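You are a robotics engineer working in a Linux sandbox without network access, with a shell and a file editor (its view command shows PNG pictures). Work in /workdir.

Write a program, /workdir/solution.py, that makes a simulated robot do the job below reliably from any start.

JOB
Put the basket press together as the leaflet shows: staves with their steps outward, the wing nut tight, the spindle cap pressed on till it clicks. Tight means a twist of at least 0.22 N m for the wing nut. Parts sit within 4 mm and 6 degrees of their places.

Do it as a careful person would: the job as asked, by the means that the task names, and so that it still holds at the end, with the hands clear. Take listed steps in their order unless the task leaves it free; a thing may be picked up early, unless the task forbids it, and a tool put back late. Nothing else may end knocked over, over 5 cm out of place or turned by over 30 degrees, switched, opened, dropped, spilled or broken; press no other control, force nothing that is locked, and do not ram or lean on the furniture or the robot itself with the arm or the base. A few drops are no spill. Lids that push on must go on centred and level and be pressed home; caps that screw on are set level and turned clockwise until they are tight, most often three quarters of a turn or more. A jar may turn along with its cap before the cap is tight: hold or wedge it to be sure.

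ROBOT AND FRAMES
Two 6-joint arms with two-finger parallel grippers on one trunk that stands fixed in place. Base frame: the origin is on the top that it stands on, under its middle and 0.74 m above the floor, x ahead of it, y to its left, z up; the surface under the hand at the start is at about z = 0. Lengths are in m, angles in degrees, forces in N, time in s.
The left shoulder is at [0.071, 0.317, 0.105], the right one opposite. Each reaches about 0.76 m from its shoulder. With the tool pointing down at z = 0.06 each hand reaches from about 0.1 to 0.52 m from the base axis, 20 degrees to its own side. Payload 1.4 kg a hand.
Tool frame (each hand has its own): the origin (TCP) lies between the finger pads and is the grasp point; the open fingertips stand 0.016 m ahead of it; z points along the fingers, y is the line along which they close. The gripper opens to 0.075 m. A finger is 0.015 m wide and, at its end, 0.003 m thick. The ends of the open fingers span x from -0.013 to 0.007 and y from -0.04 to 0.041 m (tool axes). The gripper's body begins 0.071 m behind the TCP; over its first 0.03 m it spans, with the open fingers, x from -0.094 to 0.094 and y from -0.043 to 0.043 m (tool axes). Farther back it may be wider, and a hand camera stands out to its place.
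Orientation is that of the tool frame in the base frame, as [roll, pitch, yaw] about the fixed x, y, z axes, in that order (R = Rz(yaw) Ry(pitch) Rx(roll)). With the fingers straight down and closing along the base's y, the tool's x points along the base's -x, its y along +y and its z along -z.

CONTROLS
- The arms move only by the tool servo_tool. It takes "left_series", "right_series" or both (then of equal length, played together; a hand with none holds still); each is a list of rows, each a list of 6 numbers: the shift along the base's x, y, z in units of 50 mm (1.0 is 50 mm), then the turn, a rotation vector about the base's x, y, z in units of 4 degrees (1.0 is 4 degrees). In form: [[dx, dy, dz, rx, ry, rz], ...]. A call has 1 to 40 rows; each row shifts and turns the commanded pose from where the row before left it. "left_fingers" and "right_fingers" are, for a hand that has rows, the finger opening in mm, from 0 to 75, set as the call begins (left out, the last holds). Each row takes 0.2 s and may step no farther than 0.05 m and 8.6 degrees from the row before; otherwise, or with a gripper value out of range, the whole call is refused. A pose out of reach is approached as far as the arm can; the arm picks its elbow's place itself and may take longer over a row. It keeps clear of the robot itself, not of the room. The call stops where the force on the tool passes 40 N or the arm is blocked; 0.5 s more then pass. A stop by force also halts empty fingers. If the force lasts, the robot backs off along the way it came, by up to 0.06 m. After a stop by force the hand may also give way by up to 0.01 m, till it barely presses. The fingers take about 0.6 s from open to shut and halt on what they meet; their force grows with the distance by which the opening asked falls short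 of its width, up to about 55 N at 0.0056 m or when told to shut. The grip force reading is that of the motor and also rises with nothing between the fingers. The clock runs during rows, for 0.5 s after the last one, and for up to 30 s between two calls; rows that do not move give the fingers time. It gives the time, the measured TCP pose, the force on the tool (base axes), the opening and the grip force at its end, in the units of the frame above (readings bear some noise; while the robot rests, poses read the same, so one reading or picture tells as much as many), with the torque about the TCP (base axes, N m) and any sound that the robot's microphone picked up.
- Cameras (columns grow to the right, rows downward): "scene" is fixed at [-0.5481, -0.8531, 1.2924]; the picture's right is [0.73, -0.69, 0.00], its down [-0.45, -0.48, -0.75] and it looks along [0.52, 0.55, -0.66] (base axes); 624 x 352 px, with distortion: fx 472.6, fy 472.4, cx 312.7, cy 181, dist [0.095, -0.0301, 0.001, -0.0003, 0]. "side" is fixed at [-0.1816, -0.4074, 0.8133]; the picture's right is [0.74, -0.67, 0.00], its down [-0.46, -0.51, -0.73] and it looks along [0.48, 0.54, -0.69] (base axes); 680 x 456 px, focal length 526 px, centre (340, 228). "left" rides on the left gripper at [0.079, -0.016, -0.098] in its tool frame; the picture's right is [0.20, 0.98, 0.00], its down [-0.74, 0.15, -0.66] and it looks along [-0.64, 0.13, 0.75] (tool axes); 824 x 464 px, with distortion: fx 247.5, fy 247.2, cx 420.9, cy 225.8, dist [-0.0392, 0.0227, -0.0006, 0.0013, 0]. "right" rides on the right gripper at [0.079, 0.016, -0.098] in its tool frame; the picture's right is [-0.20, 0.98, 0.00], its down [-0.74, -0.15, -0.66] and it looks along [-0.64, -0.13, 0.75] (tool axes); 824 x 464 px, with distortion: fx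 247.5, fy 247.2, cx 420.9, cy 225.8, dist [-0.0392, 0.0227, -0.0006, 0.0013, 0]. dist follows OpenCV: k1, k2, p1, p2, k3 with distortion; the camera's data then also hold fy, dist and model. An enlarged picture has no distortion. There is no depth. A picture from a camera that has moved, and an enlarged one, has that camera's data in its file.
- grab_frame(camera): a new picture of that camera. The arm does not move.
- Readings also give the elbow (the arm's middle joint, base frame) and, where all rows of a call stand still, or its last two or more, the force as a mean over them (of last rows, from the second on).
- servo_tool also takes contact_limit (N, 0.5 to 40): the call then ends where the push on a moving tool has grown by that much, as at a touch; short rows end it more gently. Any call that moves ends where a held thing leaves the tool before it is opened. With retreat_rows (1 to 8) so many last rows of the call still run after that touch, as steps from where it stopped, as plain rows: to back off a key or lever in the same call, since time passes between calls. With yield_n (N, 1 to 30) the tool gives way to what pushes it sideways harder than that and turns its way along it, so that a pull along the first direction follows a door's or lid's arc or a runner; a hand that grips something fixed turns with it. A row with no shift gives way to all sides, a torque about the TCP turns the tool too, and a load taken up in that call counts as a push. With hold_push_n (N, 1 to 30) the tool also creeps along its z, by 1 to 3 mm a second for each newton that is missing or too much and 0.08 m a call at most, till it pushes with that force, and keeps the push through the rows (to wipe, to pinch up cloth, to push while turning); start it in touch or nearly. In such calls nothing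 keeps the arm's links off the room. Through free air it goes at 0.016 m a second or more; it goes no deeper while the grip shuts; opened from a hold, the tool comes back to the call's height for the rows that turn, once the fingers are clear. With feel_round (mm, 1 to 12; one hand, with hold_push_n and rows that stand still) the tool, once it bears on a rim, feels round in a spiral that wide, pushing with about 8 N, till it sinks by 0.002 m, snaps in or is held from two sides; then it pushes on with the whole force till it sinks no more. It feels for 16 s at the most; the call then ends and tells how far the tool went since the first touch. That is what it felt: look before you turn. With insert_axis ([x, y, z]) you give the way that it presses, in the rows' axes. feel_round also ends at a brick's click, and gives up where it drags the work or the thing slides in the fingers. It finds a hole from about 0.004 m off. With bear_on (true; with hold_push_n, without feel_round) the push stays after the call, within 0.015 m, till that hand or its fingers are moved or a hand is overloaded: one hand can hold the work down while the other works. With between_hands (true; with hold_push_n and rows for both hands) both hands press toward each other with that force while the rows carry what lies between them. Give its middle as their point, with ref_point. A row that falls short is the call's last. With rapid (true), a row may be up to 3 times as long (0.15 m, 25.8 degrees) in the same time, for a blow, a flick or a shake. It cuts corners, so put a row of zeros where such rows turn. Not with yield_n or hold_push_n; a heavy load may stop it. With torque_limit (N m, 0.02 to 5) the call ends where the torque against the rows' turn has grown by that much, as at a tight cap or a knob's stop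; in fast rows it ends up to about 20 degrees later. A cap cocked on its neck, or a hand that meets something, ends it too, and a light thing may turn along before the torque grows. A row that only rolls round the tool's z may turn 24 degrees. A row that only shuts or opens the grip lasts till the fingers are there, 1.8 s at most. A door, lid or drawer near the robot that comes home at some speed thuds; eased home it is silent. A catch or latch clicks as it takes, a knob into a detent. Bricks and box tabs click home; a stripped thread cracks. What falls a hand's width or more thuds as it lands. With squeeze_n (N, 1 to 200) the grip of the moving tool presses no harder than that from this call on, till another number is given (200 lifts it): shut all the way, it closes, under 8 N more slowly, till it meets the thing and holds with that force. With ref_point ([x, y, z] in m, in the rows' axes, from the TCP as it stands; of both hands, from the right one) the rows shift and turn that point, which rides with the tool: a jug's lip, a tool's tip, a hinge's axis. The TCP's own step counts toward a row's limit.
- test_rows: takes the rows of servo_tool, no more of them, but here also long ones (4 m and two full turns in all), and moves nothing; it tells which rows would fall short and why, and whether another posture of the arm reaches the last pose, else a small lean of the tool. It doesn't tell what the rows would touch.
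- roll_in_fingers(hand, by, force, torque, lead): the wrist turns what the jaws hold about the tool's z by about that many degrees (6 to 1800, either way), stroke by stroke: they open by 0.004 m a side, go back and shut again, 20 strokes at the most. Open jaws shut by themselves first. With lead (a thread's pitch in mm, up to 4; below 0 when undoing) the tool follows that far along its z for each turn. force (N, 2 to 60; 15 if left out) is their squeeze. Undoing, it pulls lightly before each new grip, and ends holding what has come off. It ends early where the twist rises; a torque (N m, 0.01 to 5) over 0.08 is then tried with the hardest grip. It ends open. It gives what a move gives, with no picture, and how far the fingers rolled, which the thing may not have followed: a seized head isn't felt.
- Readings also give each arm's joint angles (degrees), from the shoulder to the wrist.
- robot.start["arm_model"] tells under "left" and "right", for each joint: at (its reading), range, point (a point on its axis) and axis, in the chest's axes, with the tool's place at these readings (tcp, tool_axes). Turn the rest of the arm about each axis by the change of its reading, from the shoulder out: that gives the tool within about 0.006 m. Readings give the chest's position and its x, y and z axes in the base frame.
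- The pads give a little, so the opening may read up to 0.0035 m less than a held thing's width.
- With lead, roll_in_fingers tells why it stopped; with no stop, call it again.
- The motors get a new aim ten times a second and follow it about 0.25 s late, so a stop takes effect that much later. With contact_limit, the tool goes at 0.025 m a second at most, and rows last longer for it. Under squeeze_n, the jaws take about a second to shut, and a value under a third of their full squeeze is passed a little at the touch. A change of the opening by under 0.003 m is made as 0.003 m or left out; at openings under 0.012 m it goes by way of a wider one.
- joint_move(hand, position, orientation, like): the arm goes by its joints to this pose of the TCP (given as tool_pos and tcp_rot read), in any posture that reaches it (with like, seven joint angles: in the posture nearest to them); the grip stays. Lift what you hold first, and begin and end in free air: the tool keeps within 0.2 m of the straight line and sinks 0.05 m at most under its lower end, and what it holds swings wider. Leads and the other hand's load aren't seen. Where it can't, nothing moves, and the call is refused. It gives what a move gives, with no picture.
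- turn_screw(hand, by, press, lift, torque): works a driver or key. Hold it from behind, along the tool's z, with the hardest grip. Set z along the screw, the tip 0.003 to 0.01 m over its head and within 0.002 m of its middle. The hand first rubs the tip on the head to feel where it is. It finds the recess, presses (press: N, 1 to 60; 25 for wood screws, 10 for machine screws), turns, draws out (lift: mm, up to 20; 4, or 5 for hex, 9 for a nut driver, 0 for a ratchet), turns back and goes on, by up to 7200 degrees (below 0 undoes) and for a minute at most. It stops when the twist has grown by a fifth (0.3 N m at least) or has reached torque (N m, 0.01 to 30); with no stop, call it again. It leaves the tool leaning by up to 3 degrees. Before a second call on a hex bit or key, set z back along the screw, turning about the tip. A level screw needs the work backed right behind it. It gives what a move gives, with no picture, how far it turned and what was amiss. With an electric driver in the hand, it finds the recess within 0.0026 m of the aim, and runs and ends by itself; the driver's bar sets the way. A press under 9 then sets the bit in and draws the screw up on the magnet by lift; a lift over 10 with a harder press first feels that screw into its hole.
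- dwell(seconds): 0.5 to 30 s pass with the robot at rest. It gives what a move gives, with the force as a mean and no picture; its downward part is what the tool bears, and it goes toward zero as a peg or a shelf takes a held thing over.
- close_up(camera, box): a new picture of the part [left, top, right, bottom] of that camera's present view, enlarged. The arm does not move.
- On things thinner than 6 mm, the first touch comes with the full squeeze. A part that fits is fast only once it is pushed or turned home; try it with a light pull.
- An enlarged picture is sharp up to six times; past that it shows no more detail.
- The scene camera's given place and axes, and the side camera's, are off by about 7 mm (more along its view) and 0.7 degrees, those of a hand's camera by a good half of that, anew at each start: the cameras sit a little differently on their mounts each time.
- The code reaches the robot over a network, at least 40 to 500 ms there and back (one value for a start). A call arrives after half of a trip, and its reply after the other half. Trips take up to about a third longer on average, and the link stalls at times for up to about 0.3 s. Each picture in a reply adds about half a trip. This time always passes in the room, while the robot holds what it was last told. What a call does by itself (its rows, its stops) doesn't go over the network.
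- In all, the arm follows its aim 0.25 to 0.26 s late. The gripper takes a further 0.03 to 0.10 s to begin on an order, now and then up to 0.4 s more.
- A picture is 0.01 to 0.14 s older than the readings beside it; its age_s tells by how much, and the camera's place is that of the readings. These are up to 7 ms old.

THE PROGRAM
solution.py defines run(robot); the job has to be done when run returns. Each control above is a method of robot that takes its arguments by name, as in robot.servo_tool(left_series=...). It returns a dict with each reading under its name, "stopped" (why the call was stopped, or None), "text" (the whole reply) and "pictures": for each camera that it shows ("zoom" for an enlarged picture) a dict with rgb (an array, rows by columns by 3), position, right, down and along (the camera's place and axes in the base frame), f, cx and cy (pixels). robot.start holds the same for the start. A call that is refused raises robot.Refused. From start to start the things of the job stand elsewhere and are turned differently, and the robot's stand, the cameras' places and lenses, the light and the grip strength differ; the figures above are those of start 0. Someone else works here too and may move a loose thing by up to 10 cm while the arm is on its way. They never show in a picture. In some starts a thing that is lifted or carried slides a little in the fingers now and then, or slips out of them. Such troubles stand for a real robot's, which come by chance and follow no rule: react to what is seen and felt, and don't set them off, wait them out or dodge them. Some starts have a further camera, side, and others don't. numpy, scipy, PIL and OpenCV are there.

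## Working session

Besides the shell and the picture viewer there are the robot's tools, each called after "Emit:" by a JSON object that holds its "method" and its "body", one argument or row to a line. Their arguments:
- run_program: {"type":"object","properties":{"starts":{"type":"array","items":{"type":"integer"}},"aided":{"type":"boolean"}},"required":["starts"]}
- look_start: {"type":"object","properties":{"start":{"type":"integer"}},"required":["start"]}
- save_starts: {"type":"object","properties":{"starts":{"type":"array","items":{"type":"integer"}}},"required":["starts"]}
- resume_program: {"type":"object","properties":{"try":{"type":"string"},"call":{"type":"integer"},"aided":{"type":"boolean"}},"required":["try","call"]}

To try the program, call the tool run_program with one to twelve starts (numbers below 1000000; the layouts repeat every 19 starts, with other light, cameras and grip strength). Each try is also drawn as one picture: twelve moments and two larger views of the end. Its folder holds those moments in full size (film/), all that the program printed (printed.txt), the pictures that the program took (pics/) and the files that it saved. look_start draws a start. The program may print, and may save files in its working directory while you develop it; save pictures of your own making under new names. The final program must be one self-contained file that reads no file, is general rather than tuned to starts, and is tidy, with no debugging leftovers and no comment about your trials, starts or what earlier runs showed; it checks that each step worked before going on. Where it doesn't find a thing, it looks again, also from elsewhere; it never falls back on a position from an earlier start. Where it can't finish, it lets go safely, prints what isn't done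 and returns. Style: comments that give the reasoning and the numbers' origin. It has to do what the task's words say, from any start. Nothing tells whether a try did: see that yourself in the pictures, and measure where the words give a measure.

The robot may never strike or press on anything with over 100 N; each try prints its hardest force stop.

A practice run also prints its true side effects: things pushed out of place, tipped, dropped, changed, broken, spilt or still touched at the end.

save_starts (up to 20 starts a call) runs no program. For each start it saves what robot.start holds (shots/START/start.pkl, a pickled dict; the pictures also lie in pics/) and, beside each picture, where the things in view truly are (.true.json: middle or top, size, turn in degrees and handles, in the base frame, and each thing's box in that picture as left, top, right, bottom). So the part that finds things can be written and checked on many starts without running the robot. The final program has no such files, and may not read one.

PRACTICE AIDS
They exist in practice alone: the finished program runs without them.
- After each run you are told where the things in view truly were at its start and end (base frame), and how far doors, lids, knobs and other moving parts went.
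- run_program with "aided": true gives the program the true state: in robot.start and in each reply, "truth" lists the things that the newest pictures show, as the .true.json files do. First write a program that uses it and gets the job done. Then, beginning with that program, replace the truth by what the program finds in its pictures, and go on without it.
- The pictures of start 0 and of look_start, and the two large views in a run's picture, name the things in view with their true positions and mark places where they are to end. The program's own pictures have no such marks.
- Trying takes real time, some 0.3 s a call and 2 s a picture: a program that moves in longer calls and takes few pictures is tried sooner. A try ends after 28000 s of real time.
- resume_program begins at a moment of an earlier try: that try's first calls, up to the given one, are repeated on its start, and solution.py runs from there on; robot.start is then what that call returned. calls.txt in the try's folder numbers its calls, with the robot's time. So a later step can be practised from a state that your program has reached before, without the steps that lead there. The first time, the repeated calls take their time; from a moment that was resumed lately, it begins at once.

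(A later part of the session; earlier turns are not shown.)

```bash
cd /workdir; cat src/b_parts.py src/c_arm.py
```

```text
# ---------------------------------------------------------------------------
# The kit and the hand. All sizes are in millimetres, measured in close-ups.
# Each part stands on z = 0 of its own frame, the way up that the leaflet shows.
# ---------------------------------------------------------------------------

DISH_FLOOR = 36.0
SOCKET_CIRCLE = 47.5
SOCKET_TOP = 52.0
THREAD_TOP = 166.0
SPINDLE_TOP = 190.0
STAVE_HEIGHT = 95.0


def dish_shape(sockets=8):
    """The dish with its spindle and sockets."""
    press = Shape()
    press.lathe([(90, 35.2), (90, 50), (85.8, 50)])
    press.arc(85.8, DISH_FLOOR)
    press.tube(85.8, 90, 35.2, 50)
    press.tube(0, 90, 35.2, DISH_FLOOR)
    socket = Shape()
    socket.box((-7.25, 7.25), (-14.35, 14.35), (DISH_FLOOR, SOCKET_TOP))
    socket.lines([(x, y, SOCKET_TOP) for x, y in
                  ((3.95, 11.05), (-3.95, 11.05), (-3.95, -11.05), (3.95, -11.05))], True)
    for k in range(sockets):
        press.add(socket, rot_z(45 * k) @ shift(SOCKET_CIRCLE * MM))
    for r, z0, z1 in ((6, DISH_FLOOR, THREAD_TOP), (4.5, THREAD_TOP, SPINDLE_TOP - 1)):
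        press.cones.append(np.array([r, z0, r, z1]) * MM)
        press.tube(0, r, z0, z1)
    press.arc(3.5, SPINDLE_TOP)
    return press


def feet_shape():
    """The three feet, and the spout, which points along -x."""
    feet, foot = Shape(), Shape()
    for z in (0, 4.7):
        foot.lines([(92, 10.9, z), (111, 10.9, z), (111, -10.9, z), (92, -10.9, z)])
    foot.box((60, 111), (-10.9, 10.9), (0, 4.7), False)
    foot.box((60, 88), (-10.9, 10.9), (0, 35), False)
    for k in range(3):
        feet.add(foot, rot_z(120 * k))
    feet.box((-112, -88), (-8, 8), (15, 44), False)
    return feet


def press_shape():
    press = dish_shape()
    press.add(feet_shape(), np.eye(4))
    return press


def plate_shape(r, thickness, hub, height):
    plate = Shape()
    plate.lathe([(r, 0), (r, thickness)])
    plate.lathe([(hub, thickness), (hub, height), (6.7, height)])
    plate.tube(6.7, r, 0, thickness)
    plate.tube(6.7, hub, 0, height)
    return plate


def hoop_shape(inner, outer, reach):
    """A band with a lug at either end of its x axis."""
    hoop, lug = Shape(), Shape()
    hoop.lathe([(outer, 0), (outer, 13.8), (inner, 13.8)])
    hoop.arc(inner, 0)
    hoop.tube(inner, outer, 0, 13.8)
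    for z in (0, 13.8):
        lug.lines([(outer, 4.9, z), (reach, 4.9, z), (reach, -4.9, z), (outer, -4.9, z)])
    for y in (-4.9, 4.9):
        lug.lines([(reach, y, 0), (reach, y, 13.8)])
    lug.box((outer - 1, reach), (-4.9, 4.9), (0, 13.8), False)
    for yaw in (0, 180):
        hoop.add(lug, rot_z(yaw))
    return hoop


def ring_shape(r, height, bore):
    ring = Shape()
    ring.lathe([(r, 0), (r, height), (bore, height)])
    ring.tube(bore, r, 0, height)
    return ring


def nut_shape():
    """The wings lie along x."""
    nut, wing = ring_shape(12.5, 15.8, 6.5), Shape()
    outline = [(11.4, 1), (28, 8.3), (28.6, 24.2), (16.6, 24), (11.1, 15.8)]
    wing.prism(*([(x, y, z) for x, z in outline] for y in (-3.4, 3.4)))
    for yaw in (0, 180):
        nut.add(wing, rot_z(yaw))
    return nut


def cap_shape():
    cap = Shape()
    cap.lathe([(9, 0), (9, 15.7), (6, 21)])
    cap.tube(0, 9, 0, 15.7)
    cap.tube(0, 6, 0, 21)
    return cap


def stave_shape():
    """The origin is under the tenon; the steps face +x and curve about the spindle."""
    stave, half, back = Shape(), 15.5, 43.5 - SOCKET_CIRCLE
    profile = [(49, 95), (52.1, 89), (52.1, 68), (55.1, 68), (56.5, 66.3), (56.5, 32), (60, 32), (60, 16.4)]

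    def front(r, y, z):
        return math.sqrt(r * r - y * y) - SOCKET_CIRCLE, y, z

    for r, z in profile:
        stave.arc(r, z, (-SOCKET_CIRCLE, 0), math.asin(half / r))
    for y in (-half, half):
        stave.lines([(back, y, 16.4), (back, y, 95)] + [front(r, y, z) for r, z in profile], True)
    for z in (16.4, 95):
        stave.lines([(back, -half, z), (back, half, z)])
    for step in (profile[:2], profile[3:5], profile[6:7]):
        levels = step + [(step[-1][0], 16.4)]
        stave.solid([front(r, y, z) for r, z in levels for y in np.linspace(-half, half, 5)]
                    + [(back, y, z) for _, z in levels for y in (-half, half)])
    stave.box((-4, 4), (-11, 11), (1.4, 16.4))
    stave.solid([(x, y, z) for z, inset in ((0, 1.5), (1.4, 0)) for x in (inset - 4, 4 - inset)
                 for y in (inset - 11, 11 - inset)])
    return stave


def rack_shape():
    rack = Shape()
    rack.box((-115, 115), (-52, 52), (0, 20))
    return rack


# Sections through a finger with the grip shut: z, inner y, outer y, and the x of its rear edge.
# The pad toes in by 3.4 degrees; the front edge, turned to the camera, runs straight at x = 5.5.
BLADE = [(15, -0.4, 2.8, -7.5), (-11.7, 1.2, 7.7, -30), (-35, 2.6, 17, -54), (-50, 3.5, 24, -91),
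         (-66, 3.5, 24, -91)]


def finger_shape(side):
    finger = Shape()
    mirror = np.array([1, side, 1])
    finger.lines(mirror * [(5.4, 3.16, -45), (5.46, -0.37, 14.5), (5.46, 2.8, 14.5),
                           (5.33, 7.65, -11.7), (5.8, 20, -42)])
    for pair in zip(BLADE, BLADE[1:]):
        finger.solid([mirror * (x, y, z) for z, inner, outer, rear in pair
                      for x in (5.4, rear) for y in (inner, outer)])
    return finger


def palm_shape():
    palm = Shape()
    palm.box((-91, 6), (-41, 41), (-86, -61), False)
    palm.box((-70, -12), (-29, 29), (-165, -86), False)
    return palm


FINGERS = {side: finger_shape(side) for side in (-1, 1)}
PALM = palm_shape()


def patch(corners, spacing):
    """Points spread over a four-sided patch, from millimetres to metres."""
    a, b, c, d = np.asarray(corners, float)
    u, v = (np.linspace(0, 1, 2 + int(max(np.linalg.norm(p - q), np.linalg.norm(r - s)) / spacing))
            for p, q, r, s in ((a, b, d, c), (a, d, b, c)))
    u, v = (k.reshape(-1, 1) for k in np.meshgrid(u, v))
    return ((1 - v) * (a + u * (b - a)) + v * (d + u * (c - d))) * MM


def bunches(points, size=24):
    """Points split into close-lying bunches of equal size."""
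    if len(points) <= size:
        return [np.resize(points, (size, 3))]
    points = points[np.argsort(points[:, np.ptp(points, axis=0).argmax()])]
    return bunches(points[:len(points) // 2], size) + bunches(points[len(points) // 2:], size)


@functools.cache
def hand_skin(opening, camera_side):
    """Bunches of points on the hand, in the tool frame, to keep it off things. The opening is in mm."""
    points = []
    for side in (-1, 1):
        for (z0, in0, out0, rear0), (z1, in1, out1, rear1), spacing in zip(BLADE, BLADE[1:], (7, 11, 16, 24)):
            for y0, y1 in ((in0, in1), (out0, out1)):
                face = np.array([(6, y0, z0), (rear0, y0, z0), (rear1, y1, z1), (6, y1, z1)])
                points.append(patch((face + [0, opening / 2, 0]) * [1, side, 1], spacing))
    for z, spacing in ((-61, 11), (-86, 30)):
        points.append(patch([(6, -41, z), (-91, -41, z), (-91, 41, z), (6, 41, z)], spacing))
    # The camera's housing and the strut that carries it.
    y0, y1 = camera_side * 16 - 15, camera_side * 16 + 15
    outline = [(-10, -112), (70, -104), (88, -90), (102, -107), (85, -123)]
    for (x0, z0), (x1, z1) in zip(outline, outline[1:]):
        points.append(patch([(x0, y0, z0), (x1, y0, z1), (x1, y1, z1), (x0, y1, z0)], 12))
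    return np.array(bunches(np.unique(np.vstack(points).round(5), axis=0)))


# ---------------------------------------------------------------------------
# The arms.
# ---------------------------------------------------------------------------

# How far each joint's command must lead before it overcomes its friction. The elbow's
# sign is set against its neighbours' so that shaking all joints hardly tilts the tool.
STICTION = np.array([0.45, 0.55, -0.7, 0.65, 0.45, 0.6]) * DEG
# The joints' springs, in N m to the radian.
STIFFNESS = np.array([80, 80, 80, 10, 10, 10])
# A shake that dies away, in units of that, leaves every joint at its command.
FADE = np.linspace(2.0, 0.3, 12)


def spins(axis, angles):
    """Turns about one coordinate axis, as a stack of poses."""
    i, j = (axis + 1) % 3, (axis + 2) % 3
    T = np.tile(np.eye(4), (len(angles), 1, 1))
    T[:, i, i] = T[:, j, j] = np.cos(angles)
    T[:, j, i], T[:, i, j] = np.sin(angles), -np.sin(angles)
    return T


def tool_reading(reply, hand):
    R = Rotation.from_euler("xyz", reply[hand + "_tcp_rot"], degrees=True).as_matrix()
    return pose(R, reply[hand + "_tool_pos"])


def camera_pose(picture):
    axes = np.array([picture["right"], picture["down"], picture["along"]]).T
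    return pose(Rotation.from_matrix(axes).as_matrix(), picture["position"])


class Linkage:
    """An arm's geometry, taken from the robot's own model.

    Joint angles are in radians: bearing, shoulder, elbow and wrist pitch (each 0 when in line,
    with the arm straight up), the wrist's sideways lean and the roll. All methods take stacks.
    """

    AXES = (2, 1, 1, 1, 0, 2)

    def __init__(self, start, hand):
        model, used = start["arm_model"][hand], [0, 1, 3, 4, 5, 6]
        chest = pose(np.array(start["chest axes"]).T, start["chest position"])
        point = apply(chest, model["point"])[used]
        axis = np.array(model["axis"])[used] @ chest[:3, :3].T
        tool = chest @ pose(np.array(model["tool_axes"]).T, model["tcp"])
        meet = point[4] + axis[4] * ((point[5] - point[4]) @ axis[4])
        self.foot = np.r_[point[0, :2], point[1, 2]]
        self.out, *self.lengths = np.linalg.norm(np.diff([self.foot, *point[1:4], meet], axis=0), axis=1)
        self.tcp = -apply(inverse(tool), meet)
        at = self.solve(tool[None])
        sense = [F[0, :3, k] @ a for F, k, a in zip(self.frames(at), self.AXES, axis)]
        travel = (np.array(model["range"]) - np.array(model["at"])[:, None])[used] * DEG
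        self.limits = np.sort(at.T + np.sign(sense)[:, None] * travel, axis=1).T

    def frames(self, q):
        """The pose of each joint, then of the tool."""
        before = [shift(*self.foot), shift(self.out), *(shift(z=d) for d in self.lengths), np.eye(4)]
        frames = [np.eye(4)]
        for step, axis, angles in zip(before, self.AXES, q.T):
            frames.append(frames[-1] @ step @ spins(axis, angles))
        return frames[1:] + [frames[-1] @ shift(*self.tcp)]

    def solve(self, T):
        """The joint angles, elbow up, for tool poses; not a number where out of reach."""
        upper, fore, wrist = self.lengths
        meet = T[:, :3, 3] - T[:, :3, :3] @ self.tcp - self.foot
        bearing = np.arctan2(meet[:, 1], meet[:, 0])
        R = spins(2, -bearing) @ T
        pitch = np.arctan2(R[:, 0, 2], R[:, 2, 2]) % (2 * math.pi)
        r = np.hypot(meet[:, 0], meet[:, 1]) - self.out - wrist * np.sin(pitch)
        z = meet[:, 2] - wrist * np.cos(pitch)
        with np.errstate(invalid="ignore"):
            elbow = np.arccos((r * r + z * z - upper ** 2 - fore ** 2) / (2 * upper * fore))
        shoulder = np.arctan2(r, z) - np.arctan2(fore * np.sin(elbow), upper + fore * np.cos(elbow))
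        return np.c_[bearing, shoulder, elbow, pitch - shoulder - elbow,
                     -np.arcsin(np.clip(R[:, 1, 2], -1, 1)), np.arctan2(R[:, 1, 0], R[:, 1, 1])]


class Arm:
    """One arm with its hand and camera. Poses and angles are the true ones, not those read.

    The readings differ from the truth by an offset and a sag in each joint and by how the whole
    arm stands. These errors are fitted to the camera's sightings of the press.
    """

    # Their likely sizes: joint offsets, sag for each metre of overhang, then a shift and a turn
    # of the whole arm, and of the tool on its wrist.
    DOUBT = np.r_[np.array([0.7, 0.7, 0.7, 3, 3, 3, 2, 2, 4, 6]) * DEG,
                  np.array([30, 30, 10]) * MM, np.array([0.5, 0.5, 5]) * DEG,
                  np.array([1, 1, 2]) * MM, np.array([0.3, 0.3, 0.1]) * DEG]

    def __init__(self, robot, hand):
        self.robot, self.hand = robot, hand
        self.linkage = Linkage(robot.start, hand)
        self.errors = np.zeros(len(self.DOUBT))
        self.sightings = []
        self.lens = robot.start["pictures"][hand]
        self.mount = inverse(tool_reading(robot.start, hand)) @ camera_pose(self.lens)
        self.held = None
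        self.take_readings(robot.start)
        self.command = self.reading

    # -- The model ----------------------------------------------------------

    def bend(self, q):
        """True angles less read ones."""
        frames = self.linkage.frames(q)
        mass = (frames[5] @ shift(z=0.07))[:, :3, 3]
        bend = np.tile(self.errors[:6], (len(q), 1))
        for j in range(1, 5):
            overhang = np.cross(UP, mass - frames[j][:, :3, 3])
            bend[:, j] += self.errors[5 + j] * (overhang * frames[j][:, :3, Linkage.AXES[j]]).sum(1)
        return bend

    def ends(self):
        """What the errors add before the first joint and after the last."""
        foot = shift(*self.linkage.foot)
        return moved(foot, self.errors[10:16]) @ inverse(foot), moved(np.eye(4), self.errors[16:])

    def frames(self, q):
        before, after = self.ends()
        frames = [before @ F for F in self.linkage.frames(np.atleast_2d(q))]
        return frames[:6] + [frames[6] @ after]

    def solve(self, T):
        before, after = self.ends()
        return self.linkage.solve(inverse(before) @ np.reshape(T, (-1, 4, 4)) @ inverse(after))

    def room(self, q):
        """Degrees to the nearest joint limit, by the true and by the read angles."""
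        low, high = self.linkage.limits
        room = np.min([np.minimum(a - low, high - a).min(1) for a in (q, q - self.bend(q))], axis=0)
        return np.nan_to_num(room / DEG, nan=-90)

    def true_angles(self, reading):
        reading = np.atleast_2d(reading)
        return reading + self.bend(reading + self.errors[:6])

    @property
    def q(self):
        return self.true_angles(self.reading)[0]

    @property
    def T(self):
        return self.frames(self.q)[-1][0]

    @property
    def aim(self):
        """The pose that the arm would take if nothing held it back."""
        return self.frames(self.true_angles(self.command))[-1][0]

    def learn(self):
        """Fit the errors to the sightings: pairs of read angles and the tool's pose as seen."""
        readings, seen = map(np.array, zip(*self.sightings))

        def misfit(scaled):
            self.errors = scaled * self.DOUBT
            model = self.frames(self.true_angles(readings))[-1]
            turns = Rotation.from_matrix(seen[:, :3, :3] @ model[:, :3, :3].transpose(0, 2, 1))
            # Play in the gears leaves each sighting some 0.5 mm and 0.12 degrees off.
            return np.r_[(seen - model)[:, :3, 3].ravel() / (0.5 * MM),
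                         turns.as_rotvec().ravel() / (0.12 * DEG), scaled]

        misfit(least_squares(misfit, self.errors / self.DOUBT, loss="soft_l1", f_scale=2).x)

    # -- Moving -------------------------------------------------------------

    def take_readings(self, reply):
        self.reading = self.linkage.solve(tool_reading(reply, self.hand)[None])[0]
        self.opening = reply[self.hand + "_gripper_width"]
        self.force = np.array(reply[self.hand + "_force"])
        self.torque = np.array(reply[self.hand + "_ft_torque"])
        self.reply = reply

    def rows(self, commands):
        """The robot's rows, in its units of 50 mm and 4 degrees, that lead through these commands."""
        poses = self.linkage.frames(np.vstack([self.command, commands]))[-1]
        steps = [gap(A, B) / ([0.05] * 3 + [4 * DEG] * 3) for A, B in zip(poses, poses[1:])]
        return {self.hand + "_series": np.array(steps).tolist()}

    def play(self, path, shake=0.0, fingers=None, **options):
        """Go through these joint angles, one to a row. Tells why it stopped early, if it did."""
        path = np.atleast_2d(path)
        swing = shake * (-1.0) ** np.arange(len(path))
        commands = path - self.bend(path) + swing[:, None] * STICTION
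        if fingers is not None:
            options[self.hand + "_fingers"] = fingers / MM
        for first in range(0, len(commands), 40):
            self.take_readings(self.robot.servo_tool(**self.rows(commands[first:first + 40]), **options))
            self.command = commands[first:first + 40][-1]
            if self.reply["stopped"] or "out of reach" in self.reply["text"]:
                self.command = self.reading
                return self.reply["stopped"] or "out of reach"
        return None

    def allows(self, corners):
        """Whether the robot's own guard lets the arm pass by way of these joint angles."""
        corners = np.vstack([self.true_angles(self.command), corners])
        path = np.vstack([np.linspace(a, b, 40 // len(corners) + 1)[1:] for a, b in zip(corners, corners[1:])])
        try:
            return "fall short" not in self.robot.test_rows(**self.rows(path - self.bend(path)))["text"]
        except self.robot.Refused:
            return False

    def glide(self, corners, **options):
        """Go through free air by way of these joint angles, easing in and out."""
        corners = np.vstack([self.true_angles(self.command), corners])
        path = np.vstack([np.linspace(a, b, 25) for a, b in zip(corners, corners[1:])])
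        tool = self.frames(path)[-1]
        swing = Rotation.from_matrix(tool[1:, :3, :3] @ tool[:-1, :3, :3].transpose(0, 2, 1)).magnitude()
        swing = np.maximum(swing, np.abs(np.diff(path, axis=0)).max(1))
        stride = np.linalg.norm(np.diff(tool[:, :3, 3], axis=0), axis=1)
        # At most 4 cm and 7 degrees to a row, and less with something in the hand.
        rows = np.r_[0, np.cumsum(np.maximum(stride / 0.04, swing / (7 * DEG)))] * (1.5 if self.held else 1)
        count = int(rows[-1]) + 4
        pace = np.minimum(np.minimum(np.arange(count) + 1, count - np.arange(count)), 4)
        along = np.cumsum(pace) / pace.sum() * rows[-1]
        stopped = self.play(np.array([np.interp(along, rows, angles) for angles in path.T]).T, **options)
        # In free air only friction parts a joint from its command; anything more is sag or drift.
        self.command = self.reading + np.clip(self.command - self.reading, -np.abs(STICTION), np.abs(STICTION))
        return stopped

    def follow(self, poses, shake=0.0, **options):
        path = self.solve(poses)
        if self.room(path).min() < -2:
            raise Trouble(f"the {self.hand} arm cannot reach along its path")
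        return self.play(path, shake, **options)

    def line(self, T, stride=5 * MM):
        """Poses that lead straight to T, by at most this stride and 3 degrees to a row."""
        start = self.aim
        step = gap(start, T)
        count = 1 + int(max(np.linalg.norm(step[:3]) / stride, np.linalg.norm(step[3:]) / (3 * DEG)))
        return [blend(start, T, (k + 1) / count) for k in range(count)]

    def settle(self, T, within=MM, way=()):
        """Bring the tool to pose T in free air, from close by or along a way of poses."""
        foot = self.held[1] if self.held else np.eye(4)
        for attempt in range(4):
            stopped = self.follow([*way] + [T] * (len(FADE) + 1), np.r_[np.ones(len(way)), FADE, 0])
            # The shake shows where the command really leads, give or take 0.6 mm each time.
            self.command = self.command + (self.reading - self.command) / (1 + attempt / 2)
            miss, way = gap(self.T @ foot, T @ foot), ()
            if stopped or np.linalg.norm(miss[:3]) + 0.03 * np.linalg.norm(miss[3:]) < within:
                return stopped

    def grip(self, opening, **options):
        """Set the fingers and give them a second."""
        self.play(np.repeat(self.true_angles(self.command), 5, axis=0), fingers=opening, **options)

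    def eased(self, poses, pivot):
        """These tool poses, each tipped outward as far as the wrist's range needs.

        The pivot is a point in the tool frame.
        """
        points = poses[:, :3, :3] @ pivot + poses[:, :3, 3]
        axes = unit(np.cross(points - self.linkage.foot, UP))
        poses, tipped = poses.copy(), poses.copy()
        room = self.room(self.solve(poses))
        for _ in range(30):
            if room.min() >= 2:
                break
            tipped[:, :3, :3] = Rotation.from_rotvec(axes * 1.5 * DEG).as_matrix() @ tipped[:, :3, :3]
            tipped[:, :3, 3] = points - tipped[:, :3, :3] @ pivot
            now = self.room(self.solve(tipped))
            better = (room < 2) & (now > room)
            poses[better], room[better] = tipped[better], now[better]
        return poses

    def jacobian(self):
        """How the tool shifts and turns, in the base's axes, with each joint."""
        frames = self.frames(self.q)
        axes = np.array([F[0, :3, k] for F, k in zip(frames, Linkage.AXES)])
        return np.c_[np.cross(axes, frames[-1][0, :3, 3] - [F[0, :3, 3] for F in frames[:6]]), axes].T

    # -- Looking ------------------------------------------------------------

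    def picture(self, points=None, margin=8 * MM):
        """A picture from the hand: the whole view, or a close-up that takes in these points."""
        if points is None:
            return self.robot.grab_frame(camera=self.hand)["pictures"][self.hand]
        view = View(self.lens, [Link(self.T @ self.mount)])
        around = np.vstack([np.eye(3), -np.eye(3)]) * margin
        at = np.clip(view.project((np.asarray(points)[:, None] + around).reshape(-1, 3)), 0, view.size)
        # Past six times a close-up shows no more.
        half = view.size / 2 * np.clip((np.ptp(at, axis=0) / view.size).max(), 1 / 6, 0.99)
        middle = np.clip((at.min(0) + at.max(0)) / 2, half, view.size - half)
        box = [int(k) for k in (*(middle - half), *(middle + half))]
        return self.robot.close_up(camera=self.hand, box=box)["pictures"]["zoom"]

    def hand_items(self, link):
        """The hand's own parts, which hide things from a camera."""
        fingers = [Item(FINGERS[side], link, Link(shift(y=side * self.opening / 2)), fitted=False,
                        margin=1.5 * MM) for side in (-1, 1)]
        return fingers + [Item(PALM, link, fitted=False, margin=3 * MM)]

    def calibrate_mount(self):
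        """Find where the camera sits on the hand, from the fingers' edges at two openings."""
        at = self.mount[:3, 3]
        # The camera's given place is off by some 3 mm and 0.3 degrees along each axis.
        slip = Link(np.eye(4), (3, 3, 3, 0.3, 0.3, 0.3))
        chain, views = [Link(shift(*at)), slip, Link(shift(*-at) @ self.mount)], []
        for opening in (0.045, 0.075):
            self.grip(opening)
            items = [Item(FINGERS[side], Link(shift(y=side * self.opening / 2))) for side in (-1, 1)]
            frame = [(0.005, y * (opening / 2 + 0.02), z) for y in (-1, 1) for z in (-0.04, 0.02)]
            views.append(View(self.picture(apply(self.T, frame)), chain, items))
        starts = [shift(*d) for d in np.vstack([np.zeros(3), np.eye(3), -np.eye(3)]) * 4 * MM]
        if best_fit(views, slip, starts, (3, 2, 1, 0.5, 0.25)).score() < 0.45:
            return False
        self.mount = chain_pose(chain)
        return True

    # -- The room that it takes ---------------------------------------------

    def balls(self, q):
        """Balls around the upper arm (5), forearm, wrist and hand: middles and radii."""
        frames = self.frames(q)
        upper, fore, wrist = self.linkage.lengths
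        spots = ([(1, (0, 0, upper * t), 0.045) for t in np.linspace(0, 1, 5)]
                 + [(2, (-0.02, 0, fore * t), 0.045) for t in np.linspace(0.2, 1, 5)]
                 + [(3, (0, 0, wrist), 0.04), (3, (-0.045, 0, wrist + 0.01), 0.042), (5, (0, 0, 0.04), 0.036),
                    (6, (-0.041, 0, -0.08), 0.07), (6, (-0.015, 0, -0.02), 0.055),
                    (6, (0.035, 0, -0.115), 0.025), (6, self.mount[:3, 3] + (0.007, 0, -0.008), 0.022)])
        middles = np.stack([(frames[k] @ np.r_[at, 1])[:, :3] for k, at, _ in spots], axis=1)
        return middles, np.array([radius for _, _, radius in spots])
```

```bash
cd /workdir; cat src/d_scene.py src/e_find.py
```

```text
# ---------------------------------------------------------------------------
# The table: what stands on it, and ways for the arms between these things.
# ---------------------------------------------------------------------------

class Thing:
    """Something on the table. Its pose is None while it is not known."""

    def __init__(self, name, shape, T=None, period=0):
        self.name, self.shape, self.T = name, shape, T
        self.period = period    # degrees after which it looks the same; 0 if it is round
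        self.corners = np.vstack(shape.blocks)
        self.low, self.high = self.corners.min(0), self.corners.max(0)
        self.skin = np.array(bunches(np.vstack([shape.points[::4], self.corners])))

    def outline(self, T=None):
        return apply(self.T if T is None else T, self.corners)

    def middle(self):
        return apply(self.T, (self.low + self.high) / 2)


def grid(x, y, pitch):
    """Points of the table top, in rows."""
    u, v = np.meshgrid(np.arange(*x, pitch), np.arange(*y, pitch), indexing="ij")
    return np.stack([u, v, 0 * u], axis=-1)


def parked(arm, bearing=None):
    """Drawn back over its stand with the hand high, by default turned away from the other arm."""
    return np.array([30 * np.sign(arm.linkage.foot[1]) if bearing is None else bearing, -25, 80, 88, 0, 0]) * DEG


class Scene:
    # Clearances beyond this are all alike.
    PLENTY = 0.03

    def __init__(self, robot):
        self.robot = robot
        self.random = np.random.default_rng(0)
        self.left, self.right = self.arms = Arm(robot, "left"), Arm(robot, "right")
        stand, mast = Shape(), Shape()
        stand.tube(0, 42, 0, 110)
        stand.box((-36, 36), (-100, 100), (0, 6), False)
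        mast.tube(0, 50, 0, 900)
        self.things = [Thing("arm stand", stand, shift(*arm.linkage.foot[:2])) for arm in self.arms]
        self.things.append(Thing("camera mast", mast, shift()))
        # The hands stay above this height while anything on the table is unaccounted for.
        self.floor = 0.0

    def other(self, arm):
        return self.left if arm is self.right else self.right

    def placed(self, *but):
        return [thing for thing in self.things if thing.T is not None and thing not in but]

    def clearance(self, arm, q, opening=None, skip=(), planning=False):
        """For each set of joint angles, the least distance from the arm and its load to anything.

        For planning, the hand counts as empty and the other arm as parked.
        """
        q, load, other = np.atleast_2d(q), None if planning else arm.held, self.other(arm)
        skin = hand_skin(round((opening or arm.opening) / MM), np.sign(arm.mount[1, 3]))
        # The fingertips are meant to come close to the table.
        tips = (np.linalg.norm(skin[..., ::2], axis=2) < 0.02) * 0.008
        if load:
            skin = np.vstack([skin, apply(load[1], load[0].skin)])
            tips = np.vstack([tips, np.zeros(load[0].skin.shape[:2])])
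        tool, (balls, radii) = arm.frames(q)[-1], arm.balls(q)
        heights = tool[:, 2, :3] @ skin.reshape(-1, 3).T + tool[:, 2, 3:] + tips.ravel()
        least = np.minimum(heights.min(1), (balls[:, 3:13, 2] - radii[3:13]).min(1))
        least = np.minimum(least - self.floor, self.PLENTY)
        # Balls around the bunches tell which of them need a closer look.
        middles = skin.mean(1)
        padding = np.r_[np.linalg.norm(skin - middles[:, None], axis=2).max(1), radii[3:13]]
        middles = np.concatenate([middles @ tool[:, :3, :3].transpose(0, 2, 1) + tool[:, None, :3, 3],
                                  balls[:, 3:13]], axis=1)
        for thing in self.placed(*skip):
            to_thing = inverse(thing.T)
            local = apply(to_thing, middles)
            row, k = np.nonzero(np.maximum(thing.low - local, local - thing.high).max(2) - padding < least[:, None])
            if len(row):
                bound = thing.shape.distance(local[row, k]) - padding[k]
                np.minimum.at(least, row, bound + np.where(k < len(skin), 2 * padding[k], 0))
                close = (bound < least[row]) & (k < len(skin))
                T = to_thing @ tool[row[close]]
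                points = skin[k[close]] @ T[:, :3, :3].transpose(0, 2, 1) + T[:, None, :3, 3]
                np.minimum.at(least, row[close], thing.shape.distance(points.reshape(-1, 3)).reshape(-1, 24).min(1))
        others, sizes = other.balls(parked(other) if planning else other.q)
        apart = np.linalg.norm(balls[:, :, None] - others, axis=3) - radii[:, None] - sizes
        folded = np.linalg.norm(balls[:, 13:, None] - balls[:, None, :5], axis=3) - radii[13:, None] - radii[:5]
        # The robot's own guard steps in early between the arms; the balls are roomy within one.
        return np.minimum(least, np.minimum(apart.min((1, 2)) - 0.01, folded.min((1, 2)) + 0.01))

    def waypoints(self, arm, ends, scatter, count):
        """Postures to try between two ends: raised over the straight way, or drawn back."""
        share = self.random.choice([0, 0, 0.25, 0.5, 0.75, 1, 1], count)
        tools = arm.frames(ends)[-1]
        raised = []
        for t in share:
            T = moved(blend(*tools, t), self.random.normal(0, scatter, 6) * [0.15, 0.15, 0, 0.5, 0.5, 1])
            T[2, 3] += self.random.uniform(0.01, 0.2)
            raised.append(moved(T, np.r_[0, 0, 0, unit(np.cross(T[:3, 3] - arm.linkage.foot, UP))
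                                         * self.random.uniform(0, 0.6)]))
        back = ends[0] + share[:, None] * (ends[1] - ends[0])
        back[:, 1:] += self.random.uniform(0.1, 1, (count, 1)) * (parked(arm) - back)[:, 1:]
        nodes = np.vstack([arm.solve(raised), back + self.random.normal(0, scatter / 2, back.shape)])
        nodes = nodes[arm.room(nodes) > 2]
        return nodes[self.clearance(arm, nodes) > 0.022]

    def route(self, arm, goal):
        """Joint angles by way of which the arm gets to the goal without touching anything."""
        ends = np.array([arm.q, goal])
        at_ends = self.clearance(arm, ends)

        def free(legs):
            paths = [np.linspace(a, b, 4 + int(np.abs(b - a).max() / (2.5 * DEG))) for a, b in legs]
            if not paths:
                return np.zeros(0, bool)
            q = np.vstack(paths)
            # Underway the arm strays by up to a centimetre; near either end it goes slowly.
            needed = np.minimum((at_ends - 3 * MM + 0.03 * cdist(q, ends)).min(1), 0.018)
            firsts = np.cumsum([0] + [len(path) for path in paths[:-1]])
            return np.logical_and.reduceat(self.clearance(arm, q) >= needed, firsts)

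        if free([ends])[0] and arm.allows(ends[1:]):
            return ends[1:]
        for scatter, count in ((0.1, 25), (0.15, 60), (0.25, 120), (0.4, 200)):
            nodes = self.waypoints(arm, ends, scatter, count)
            early = nodes[free([(ends[0], node) for node in nodes])]
            late = nodes[free([(node, ends[1]) for node in nodes])]
            lengths = cdist(early, ends[:1]) + cdist(early, late) + cdist(ends[1:], late)
            legs = [(early[k // len(late)], late[k % len(late)]) for k in np.argsort(lengths, None)[:count]]
            legs += [(node, node) for node in early if (node == late).all(1).any()]
            for leg in [leg for leg, good in zip(legs, free(legs)) if good][:3]:
                if arm.allows(np.vstack([leg, goal])):
                    return np.vstack([leg, goal])
        raise Trouble(f"the {arm.hand} arm finds no free way")

    def travel(self, arm, goal, **options):
        stopped = arm.glide(self.route(arm, goal), **options)
        if stopped:
            raise Trouble(f"the {arm.hand} arm was stopped on its way: {stopped}")

    def park(self, arm, bearing=None):
        if np.abs(parked(arm, bearing) - arm.q).max() > 5 * DEG:
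            self.travel(arm, parked(arm, bearing))

    def way_out(self, arm, T, straight=0.0, opening=None):
        """Poses from T that go straight up so far, and then by the best slant into the open.

        On the slant the hand may tip about its load's foot, to keep within its range.
        """
        way = [shift(z=h) @ T for h in np.linspace(0, straight, 1 + math.ceil(straight / (4 * MM)))]
        slants = [UP] + [(math.cos(a), math.sin(a), z) for a in np.arange(12) * 30 * DEG for z in (0.2, 1.5)]
        reaches = np.arange(16) * 7 * MM
        rays = np.tile(way[-1], (len(slants), len(reaches), 1, 1))
        rays[..., :3, 3] += unit(slants)[:, None] * reaches[:, None]
        rays = arm.eased(rays.reshape(-1, 4, 4), arm.held[1][:3, 3] if arm.held else np.zeros(3))
        q = arm.solve(rays)
        clear, reached = np.full(len(q), -1.0), arm.room(q) > 0
        clear[reached] = self.clearance(arm, q[reached], opening)
        clear = clear.reshape(len(slants), -1)
        # The best slant ends in the open, is short, and nowhere comes closer than at its start.
        worth = np.minimum(clear, 0.024) + 4 * np.minimum.accumulate(clear, 1) - 0.05 * reaches
        worth[0] += 0.001
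        best, count = np.unravel_index(worth.argmax(), worth.shape)
        return way + list(rays.reshape(*clear.shape, 4, 4)[best, 1:count + 1])

    def viewpoints(self, arm, target, distances, heights=(35, 88), count=12000, most=250):
        """Free postures that show the target clear of the fingers, from these distances and
        heights (degrees over the table)."""
        draw = lambda *limits: self.random.uniform(*limits, count)
        rays = spins(2, draw(0, 2 * math.pi)) @ spins(1, (90 + draw(*heights)) * DEG)
        # The fingers fill the picture's middle, so the target goes 14 to 30 degrees above that.
        cameras = rays @ spins(2, draw(0, 2 * math.pi)) @ spins(1, draw(-25, 25) * DEG) \
            @ spins(0, draw(-30, -20) * DEG)
        cameras[:, :3, 3] = target - rays[:, :3, 2] * draw(*distances)[:, None]
        q = arm.solve(cameras @ inverse(arm.mount))
        q = q[(arm.room(q) > 3) & (np.abs(q[:, 4]) < 50 * DEG)][:most]
        return q[self.clearance(arm, q) > 0.022]

    def view(self, arm, picture, hand=None, fitted=(), hidden=()):
        """A hand's picture with the items to fit, and all else that may stand in front of them."""
        hand = hand or Link(arm.T)
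        others = [Item(thing.shape, Link(thing.T), fitted=False, margin=1.5 * MM)
                  for thing in self.placed(*hidden)]
        return View(picture, [hand, Link(arm.mount)], [*fitted, *arm.hand_items(hand), *others])


# ---------------------------------------------------------------------------
# Finding the press, and calibrating the arms on it.
# ---------------------------------------------------------------------------

# The part of the table that the arms can work on.
TABLE_X, TABLE_Y = (0.04, 0.66), (-0.46, 0.68)


def free_pixels(view):
    """Which pixels show none of the view's other items: the hand, and things already found."""
    camera = chain_pose(view.chain)
    free = np.ones(view.size[::-1], np.uint8)
    for item in view.items:
        for block in () if item.fitted else item.shape.blocks:
            local = apply(inverse(camera) @ chain_pose(item.chain), block)
            local = local[local[:, 2] > 0.005]
            if len(local) > 2:
                cv2.fillConvexPoly(free, cv2.convexHull(view.pixels(local).astype(np.int32)), 0)
    return cv2.erode(free, np.ones((5, 5))) > 0


def peaks(scores, count, apart):
    """Indices of the highest local maxima of a 2-d array."""
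    top = (scores == cv2.dilate(scores, np.ones((apart, apart)))) & (scores > 0)
    return np.argwhere(top)[np.argsort(-scores[top])[:count]]


def locate_dish(pictures):
    """Roughly where the press stands: the one red disc of 18 cm, in any of these pictures."""
    pitch = 5 * MM
    spots = grid(TABLE_X, TABLE_Y, pitch) + (0, 0, 0.045)
    red = np.zeros(spots.shape[:2], np.float32)
    for picture in pictures:
        view = View(picture, [Link(camera_pose(picture))])
        at = view.project(spots.reshape(-1, 3)).reshape(*red.shape, 2).astype(np.float32)
        colour = cv2.remap(view.image, at, None, cv2.INTER_LINEAR)
        # Log of red over green: 0.1 to 0.35 on the wood, over 0.7 on the red paint.
        red = np.maximum(red, colour[..., 0] - colour[..., 1] > 0.55)
    disc = cv2.getStructuringElement(cv2.MORPH_ELLIPSE, (37, 37)).astype(np.float32)
    filled = cv2.filter2D(red, -1, disc / disc.sum(), borderType=cv2.BORDER_CONSTANT)
    filled = cv2.GaussianBlur(filled, (0, 0), 2)
    best = np.unravel_index(filled.argmax(), filled.shape)
    return spots[best][:2] if filled[best] > 0.5 else None


def best_turn(view, item, period, widths=(2, 1, 0.5, 0.25)):
    """Fit an item whose place is about right, trying all its turns about its own z."""
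    link, yaws = item.chain[-1], np.arange(0, period, 1.5)
    T = chain_pose(item.chain)
    maps = edge_maps(view, 0.8 * view.scale(T[:3, 3]))
    scores = np.array([sweep(view, maps, item.shape, T @ rot_z(yaw), np.zeros((1, 3))) for yaw in yaws])
    return best_fit([view], link, [link.T @ rot_z(yaws[i]) for i, _ in peaks(scores, 3, 5)], widths)


def sight_press(scene, arm):
    """Find the dish in the hand's picture. Gives the tool's true pose, or None, and how well
    the feet show at each of the eight turns that the sockets leave open."""
    press, first = scene.press, not (scene.left.sightings or scene.right.sightings)
    doubt = 0.045 if len(arm.sightings) < 2 else 0.02
    hand = Link(arm.T, (doubt / MM,) * 3 + (doubt / 0.15 / DEG,) * 3)
    # The sockets would mislead until their turn is known, so at first rim and spindle go alone.
    item = Item(dish_shape(0) if first else press.shape, Link(press.T))
    view = scene.view(arm, arm.picture(press.outline(), doubt + 0.01), hand, [item], [press, scene.beyond])
    middle, eye = apply(press.T, (0, 0, 0.05)), (arm.T @ arm.mount)[:3, 3]
    sight = unit(middle - eye)
    across = unit(np.cross(sight, UP))
    offsets = grid((-doubt, doubt), (-doubt, doubt), 1.5 * MM) @ [across, np.cross(sight, across), sight]
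    maps, free, starts = edge_maps(view, 1.5 * view.scale(middle)), free_pixels(view), []
    for depth in (0,) if len(arm.sightings) > 2 else (-0.02, 0, 0.02):
        scores = sweep(view, maps, item.shape, press.T, offsets.reshape(-1, 3) + depth * sight, free)
        for i, j in peaks(scores.reshape(offsets.shape[:2]), 2, 5):
            # The dish may seem displaced because it is, or because the hand leans.
            lean = about(eye, np.cross(offsets[i, j], sight) / np.linalg.norm(middle - eye))
            starts += [shift(*-depth * sight) @ about(middle, sight * twist * DEG) @ change @ arm.T
                       for change in (lean, shift(*-offsets[i, j]))
                       for twist in ((0,) if arm.sightings else (-3, 3))]
    fit = best_fit([view], hand, starts, (4, 2, 1, 0.5, 0.3))
    if first:
        item.shape = press.shape
        fit = best_turn(view, item, 45)
    # True fits score 0.55 to 0.7, false ones under 0.4.
    if fit.score() < 0.46 or fit.seen() < 1000:
        return None, 0
    seen = chain_pose(item.chain)
    if first:
        # The first sighting says where the press stands, taking the hand's reading for true.
        press.T = upright(arm.T @ inverse(hand.T) @ seen)
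        press.T[2, 3] = 0
    tool, votes = press.T @ inverse(seen) @ hand.T, []
    for k in range(8):
        feet = Item(feet_shape(), Link(press.T @ rot_z(45 * k)))
        fit = Fit([scene.view(arm, view.picture, Link(tool), [feet], [scene.beyond])], (0.5,))
        votes.append(fit.seen() * (fit.score() - 0.15))
    return tool, np.array(votes)


def calibrate(scene, arm):
    """Look at the press from postures as unlike as can be, until the arm's errors are known."""
    choices = scene.viewpoints(arm, apply(scene.press.T, (0, 0, 0.06)), (0.2, 0.34), (35, 75))
    steepness = unit((arm.frames(choices)[-1] @ arm.mount)[:, :3, 3] - scene.press.T[:3, 3])[:, 2]
    taken, mounted, votes = [arm.q], False, 0
    for _ in range(18):
        # The dish is easiest to find from above. Later each step goes a moderate way, so that
        # the last sightings still tell where to look.
        worth = cdist(choices, taken).min(1) - 0.4 * np.linalg.norm(choices - arm.q, axis=1)
        taken.append(choices[np.argmax(worth if arm.sightings else np.minimum(worth, 0.1) + steepness)])
        try:
            scene.travel(arm, taken[-1])
        except Trouble:
            continue
        mounted = mounted or arm.calibrate_mount()
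        seen, feet = sight_press(scene, arm) if mounted else (None, 0)
        if seen is not None:
            arm.sightings.append((arm.reading, seen))
            arm.learn()
            votes = votes + feet
        if len(arm.sightings) == 8:
            return votes
    raise Trouble(f"the {arm.hand} camera does not make out the press")


def recentre(scene):
    """Correct the press's place, which came from one crooked reading, by where the arms stand."""
    change = inverse(upright(blend(*(arm.ends()[0] for arm in scene.arms), 0.5)))
    change[2, 3] = 0
    scene.press.T = change @ scene.press.T
    for arm in scene.arms:
        arm.sightings = [(reading, change @ T) for reading, T in arm.sightings]
        arm.learn()


def find_press(scene):
    """Raise both hands, find the press, and calibrate each arm on it."""
    for arm in scene.arms:
        out = arm.T[:3, 3] - arm.linkage.foot
        arm.follow(arm.line(shift(*arm.T[:2, 3], 0.24) @ rot_z(math.atan2(out[1], out[0]) / DEG)
                            @ rot_y(140) @ rot_z(arm.q[5] / DEG), 0.02))
    # Nothing of the kit stands higher than the spindle.
    scene.floor = SPINDLE_TOP * MM
    pictures = [p for name, p in scene.robot.start["pictures"].items() if name in ("scene", "side")]
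    for bearings in ((-20, 40), (20, 10), (-45, -10)):
        for arm, bearing in zip(scene.arms, bearings):
            scene.park(arm, bearing)
            pictures.append(arm.picture())
        place = locate_dish(pictures)
        if place is not None:
            break
    else:
        raise Trouble("the press is nowhere to be seen")
    scene.press = Thing("press", dish_shape(), shift(*place))
    # Until the rest is found, the hands stay over the staves' tops and near the press's far rim.
    beyond = Shape()
    beyond.box((150, 400), (-500, 500), (0, 300), False)
    scene.beyond = Thing("unknown ground", beyond, shift(*place))
    scene.things += [scene.press, scene.beyond]
    scene.floor = 0.11
    votes = 0
    for arm in scene.arms:
        scene.park(scene.other(arm))
        votes = votes + calibrate(scene, arm)
    print("votes", votes.round())
    scene.things.remove(scene.press)
    scene.press = Thing("press", press_shape(), scene.press.T @ rot_z(45 * votes.argmax()))
    scene.things.append(scene.press)
    recentre(scene)
```

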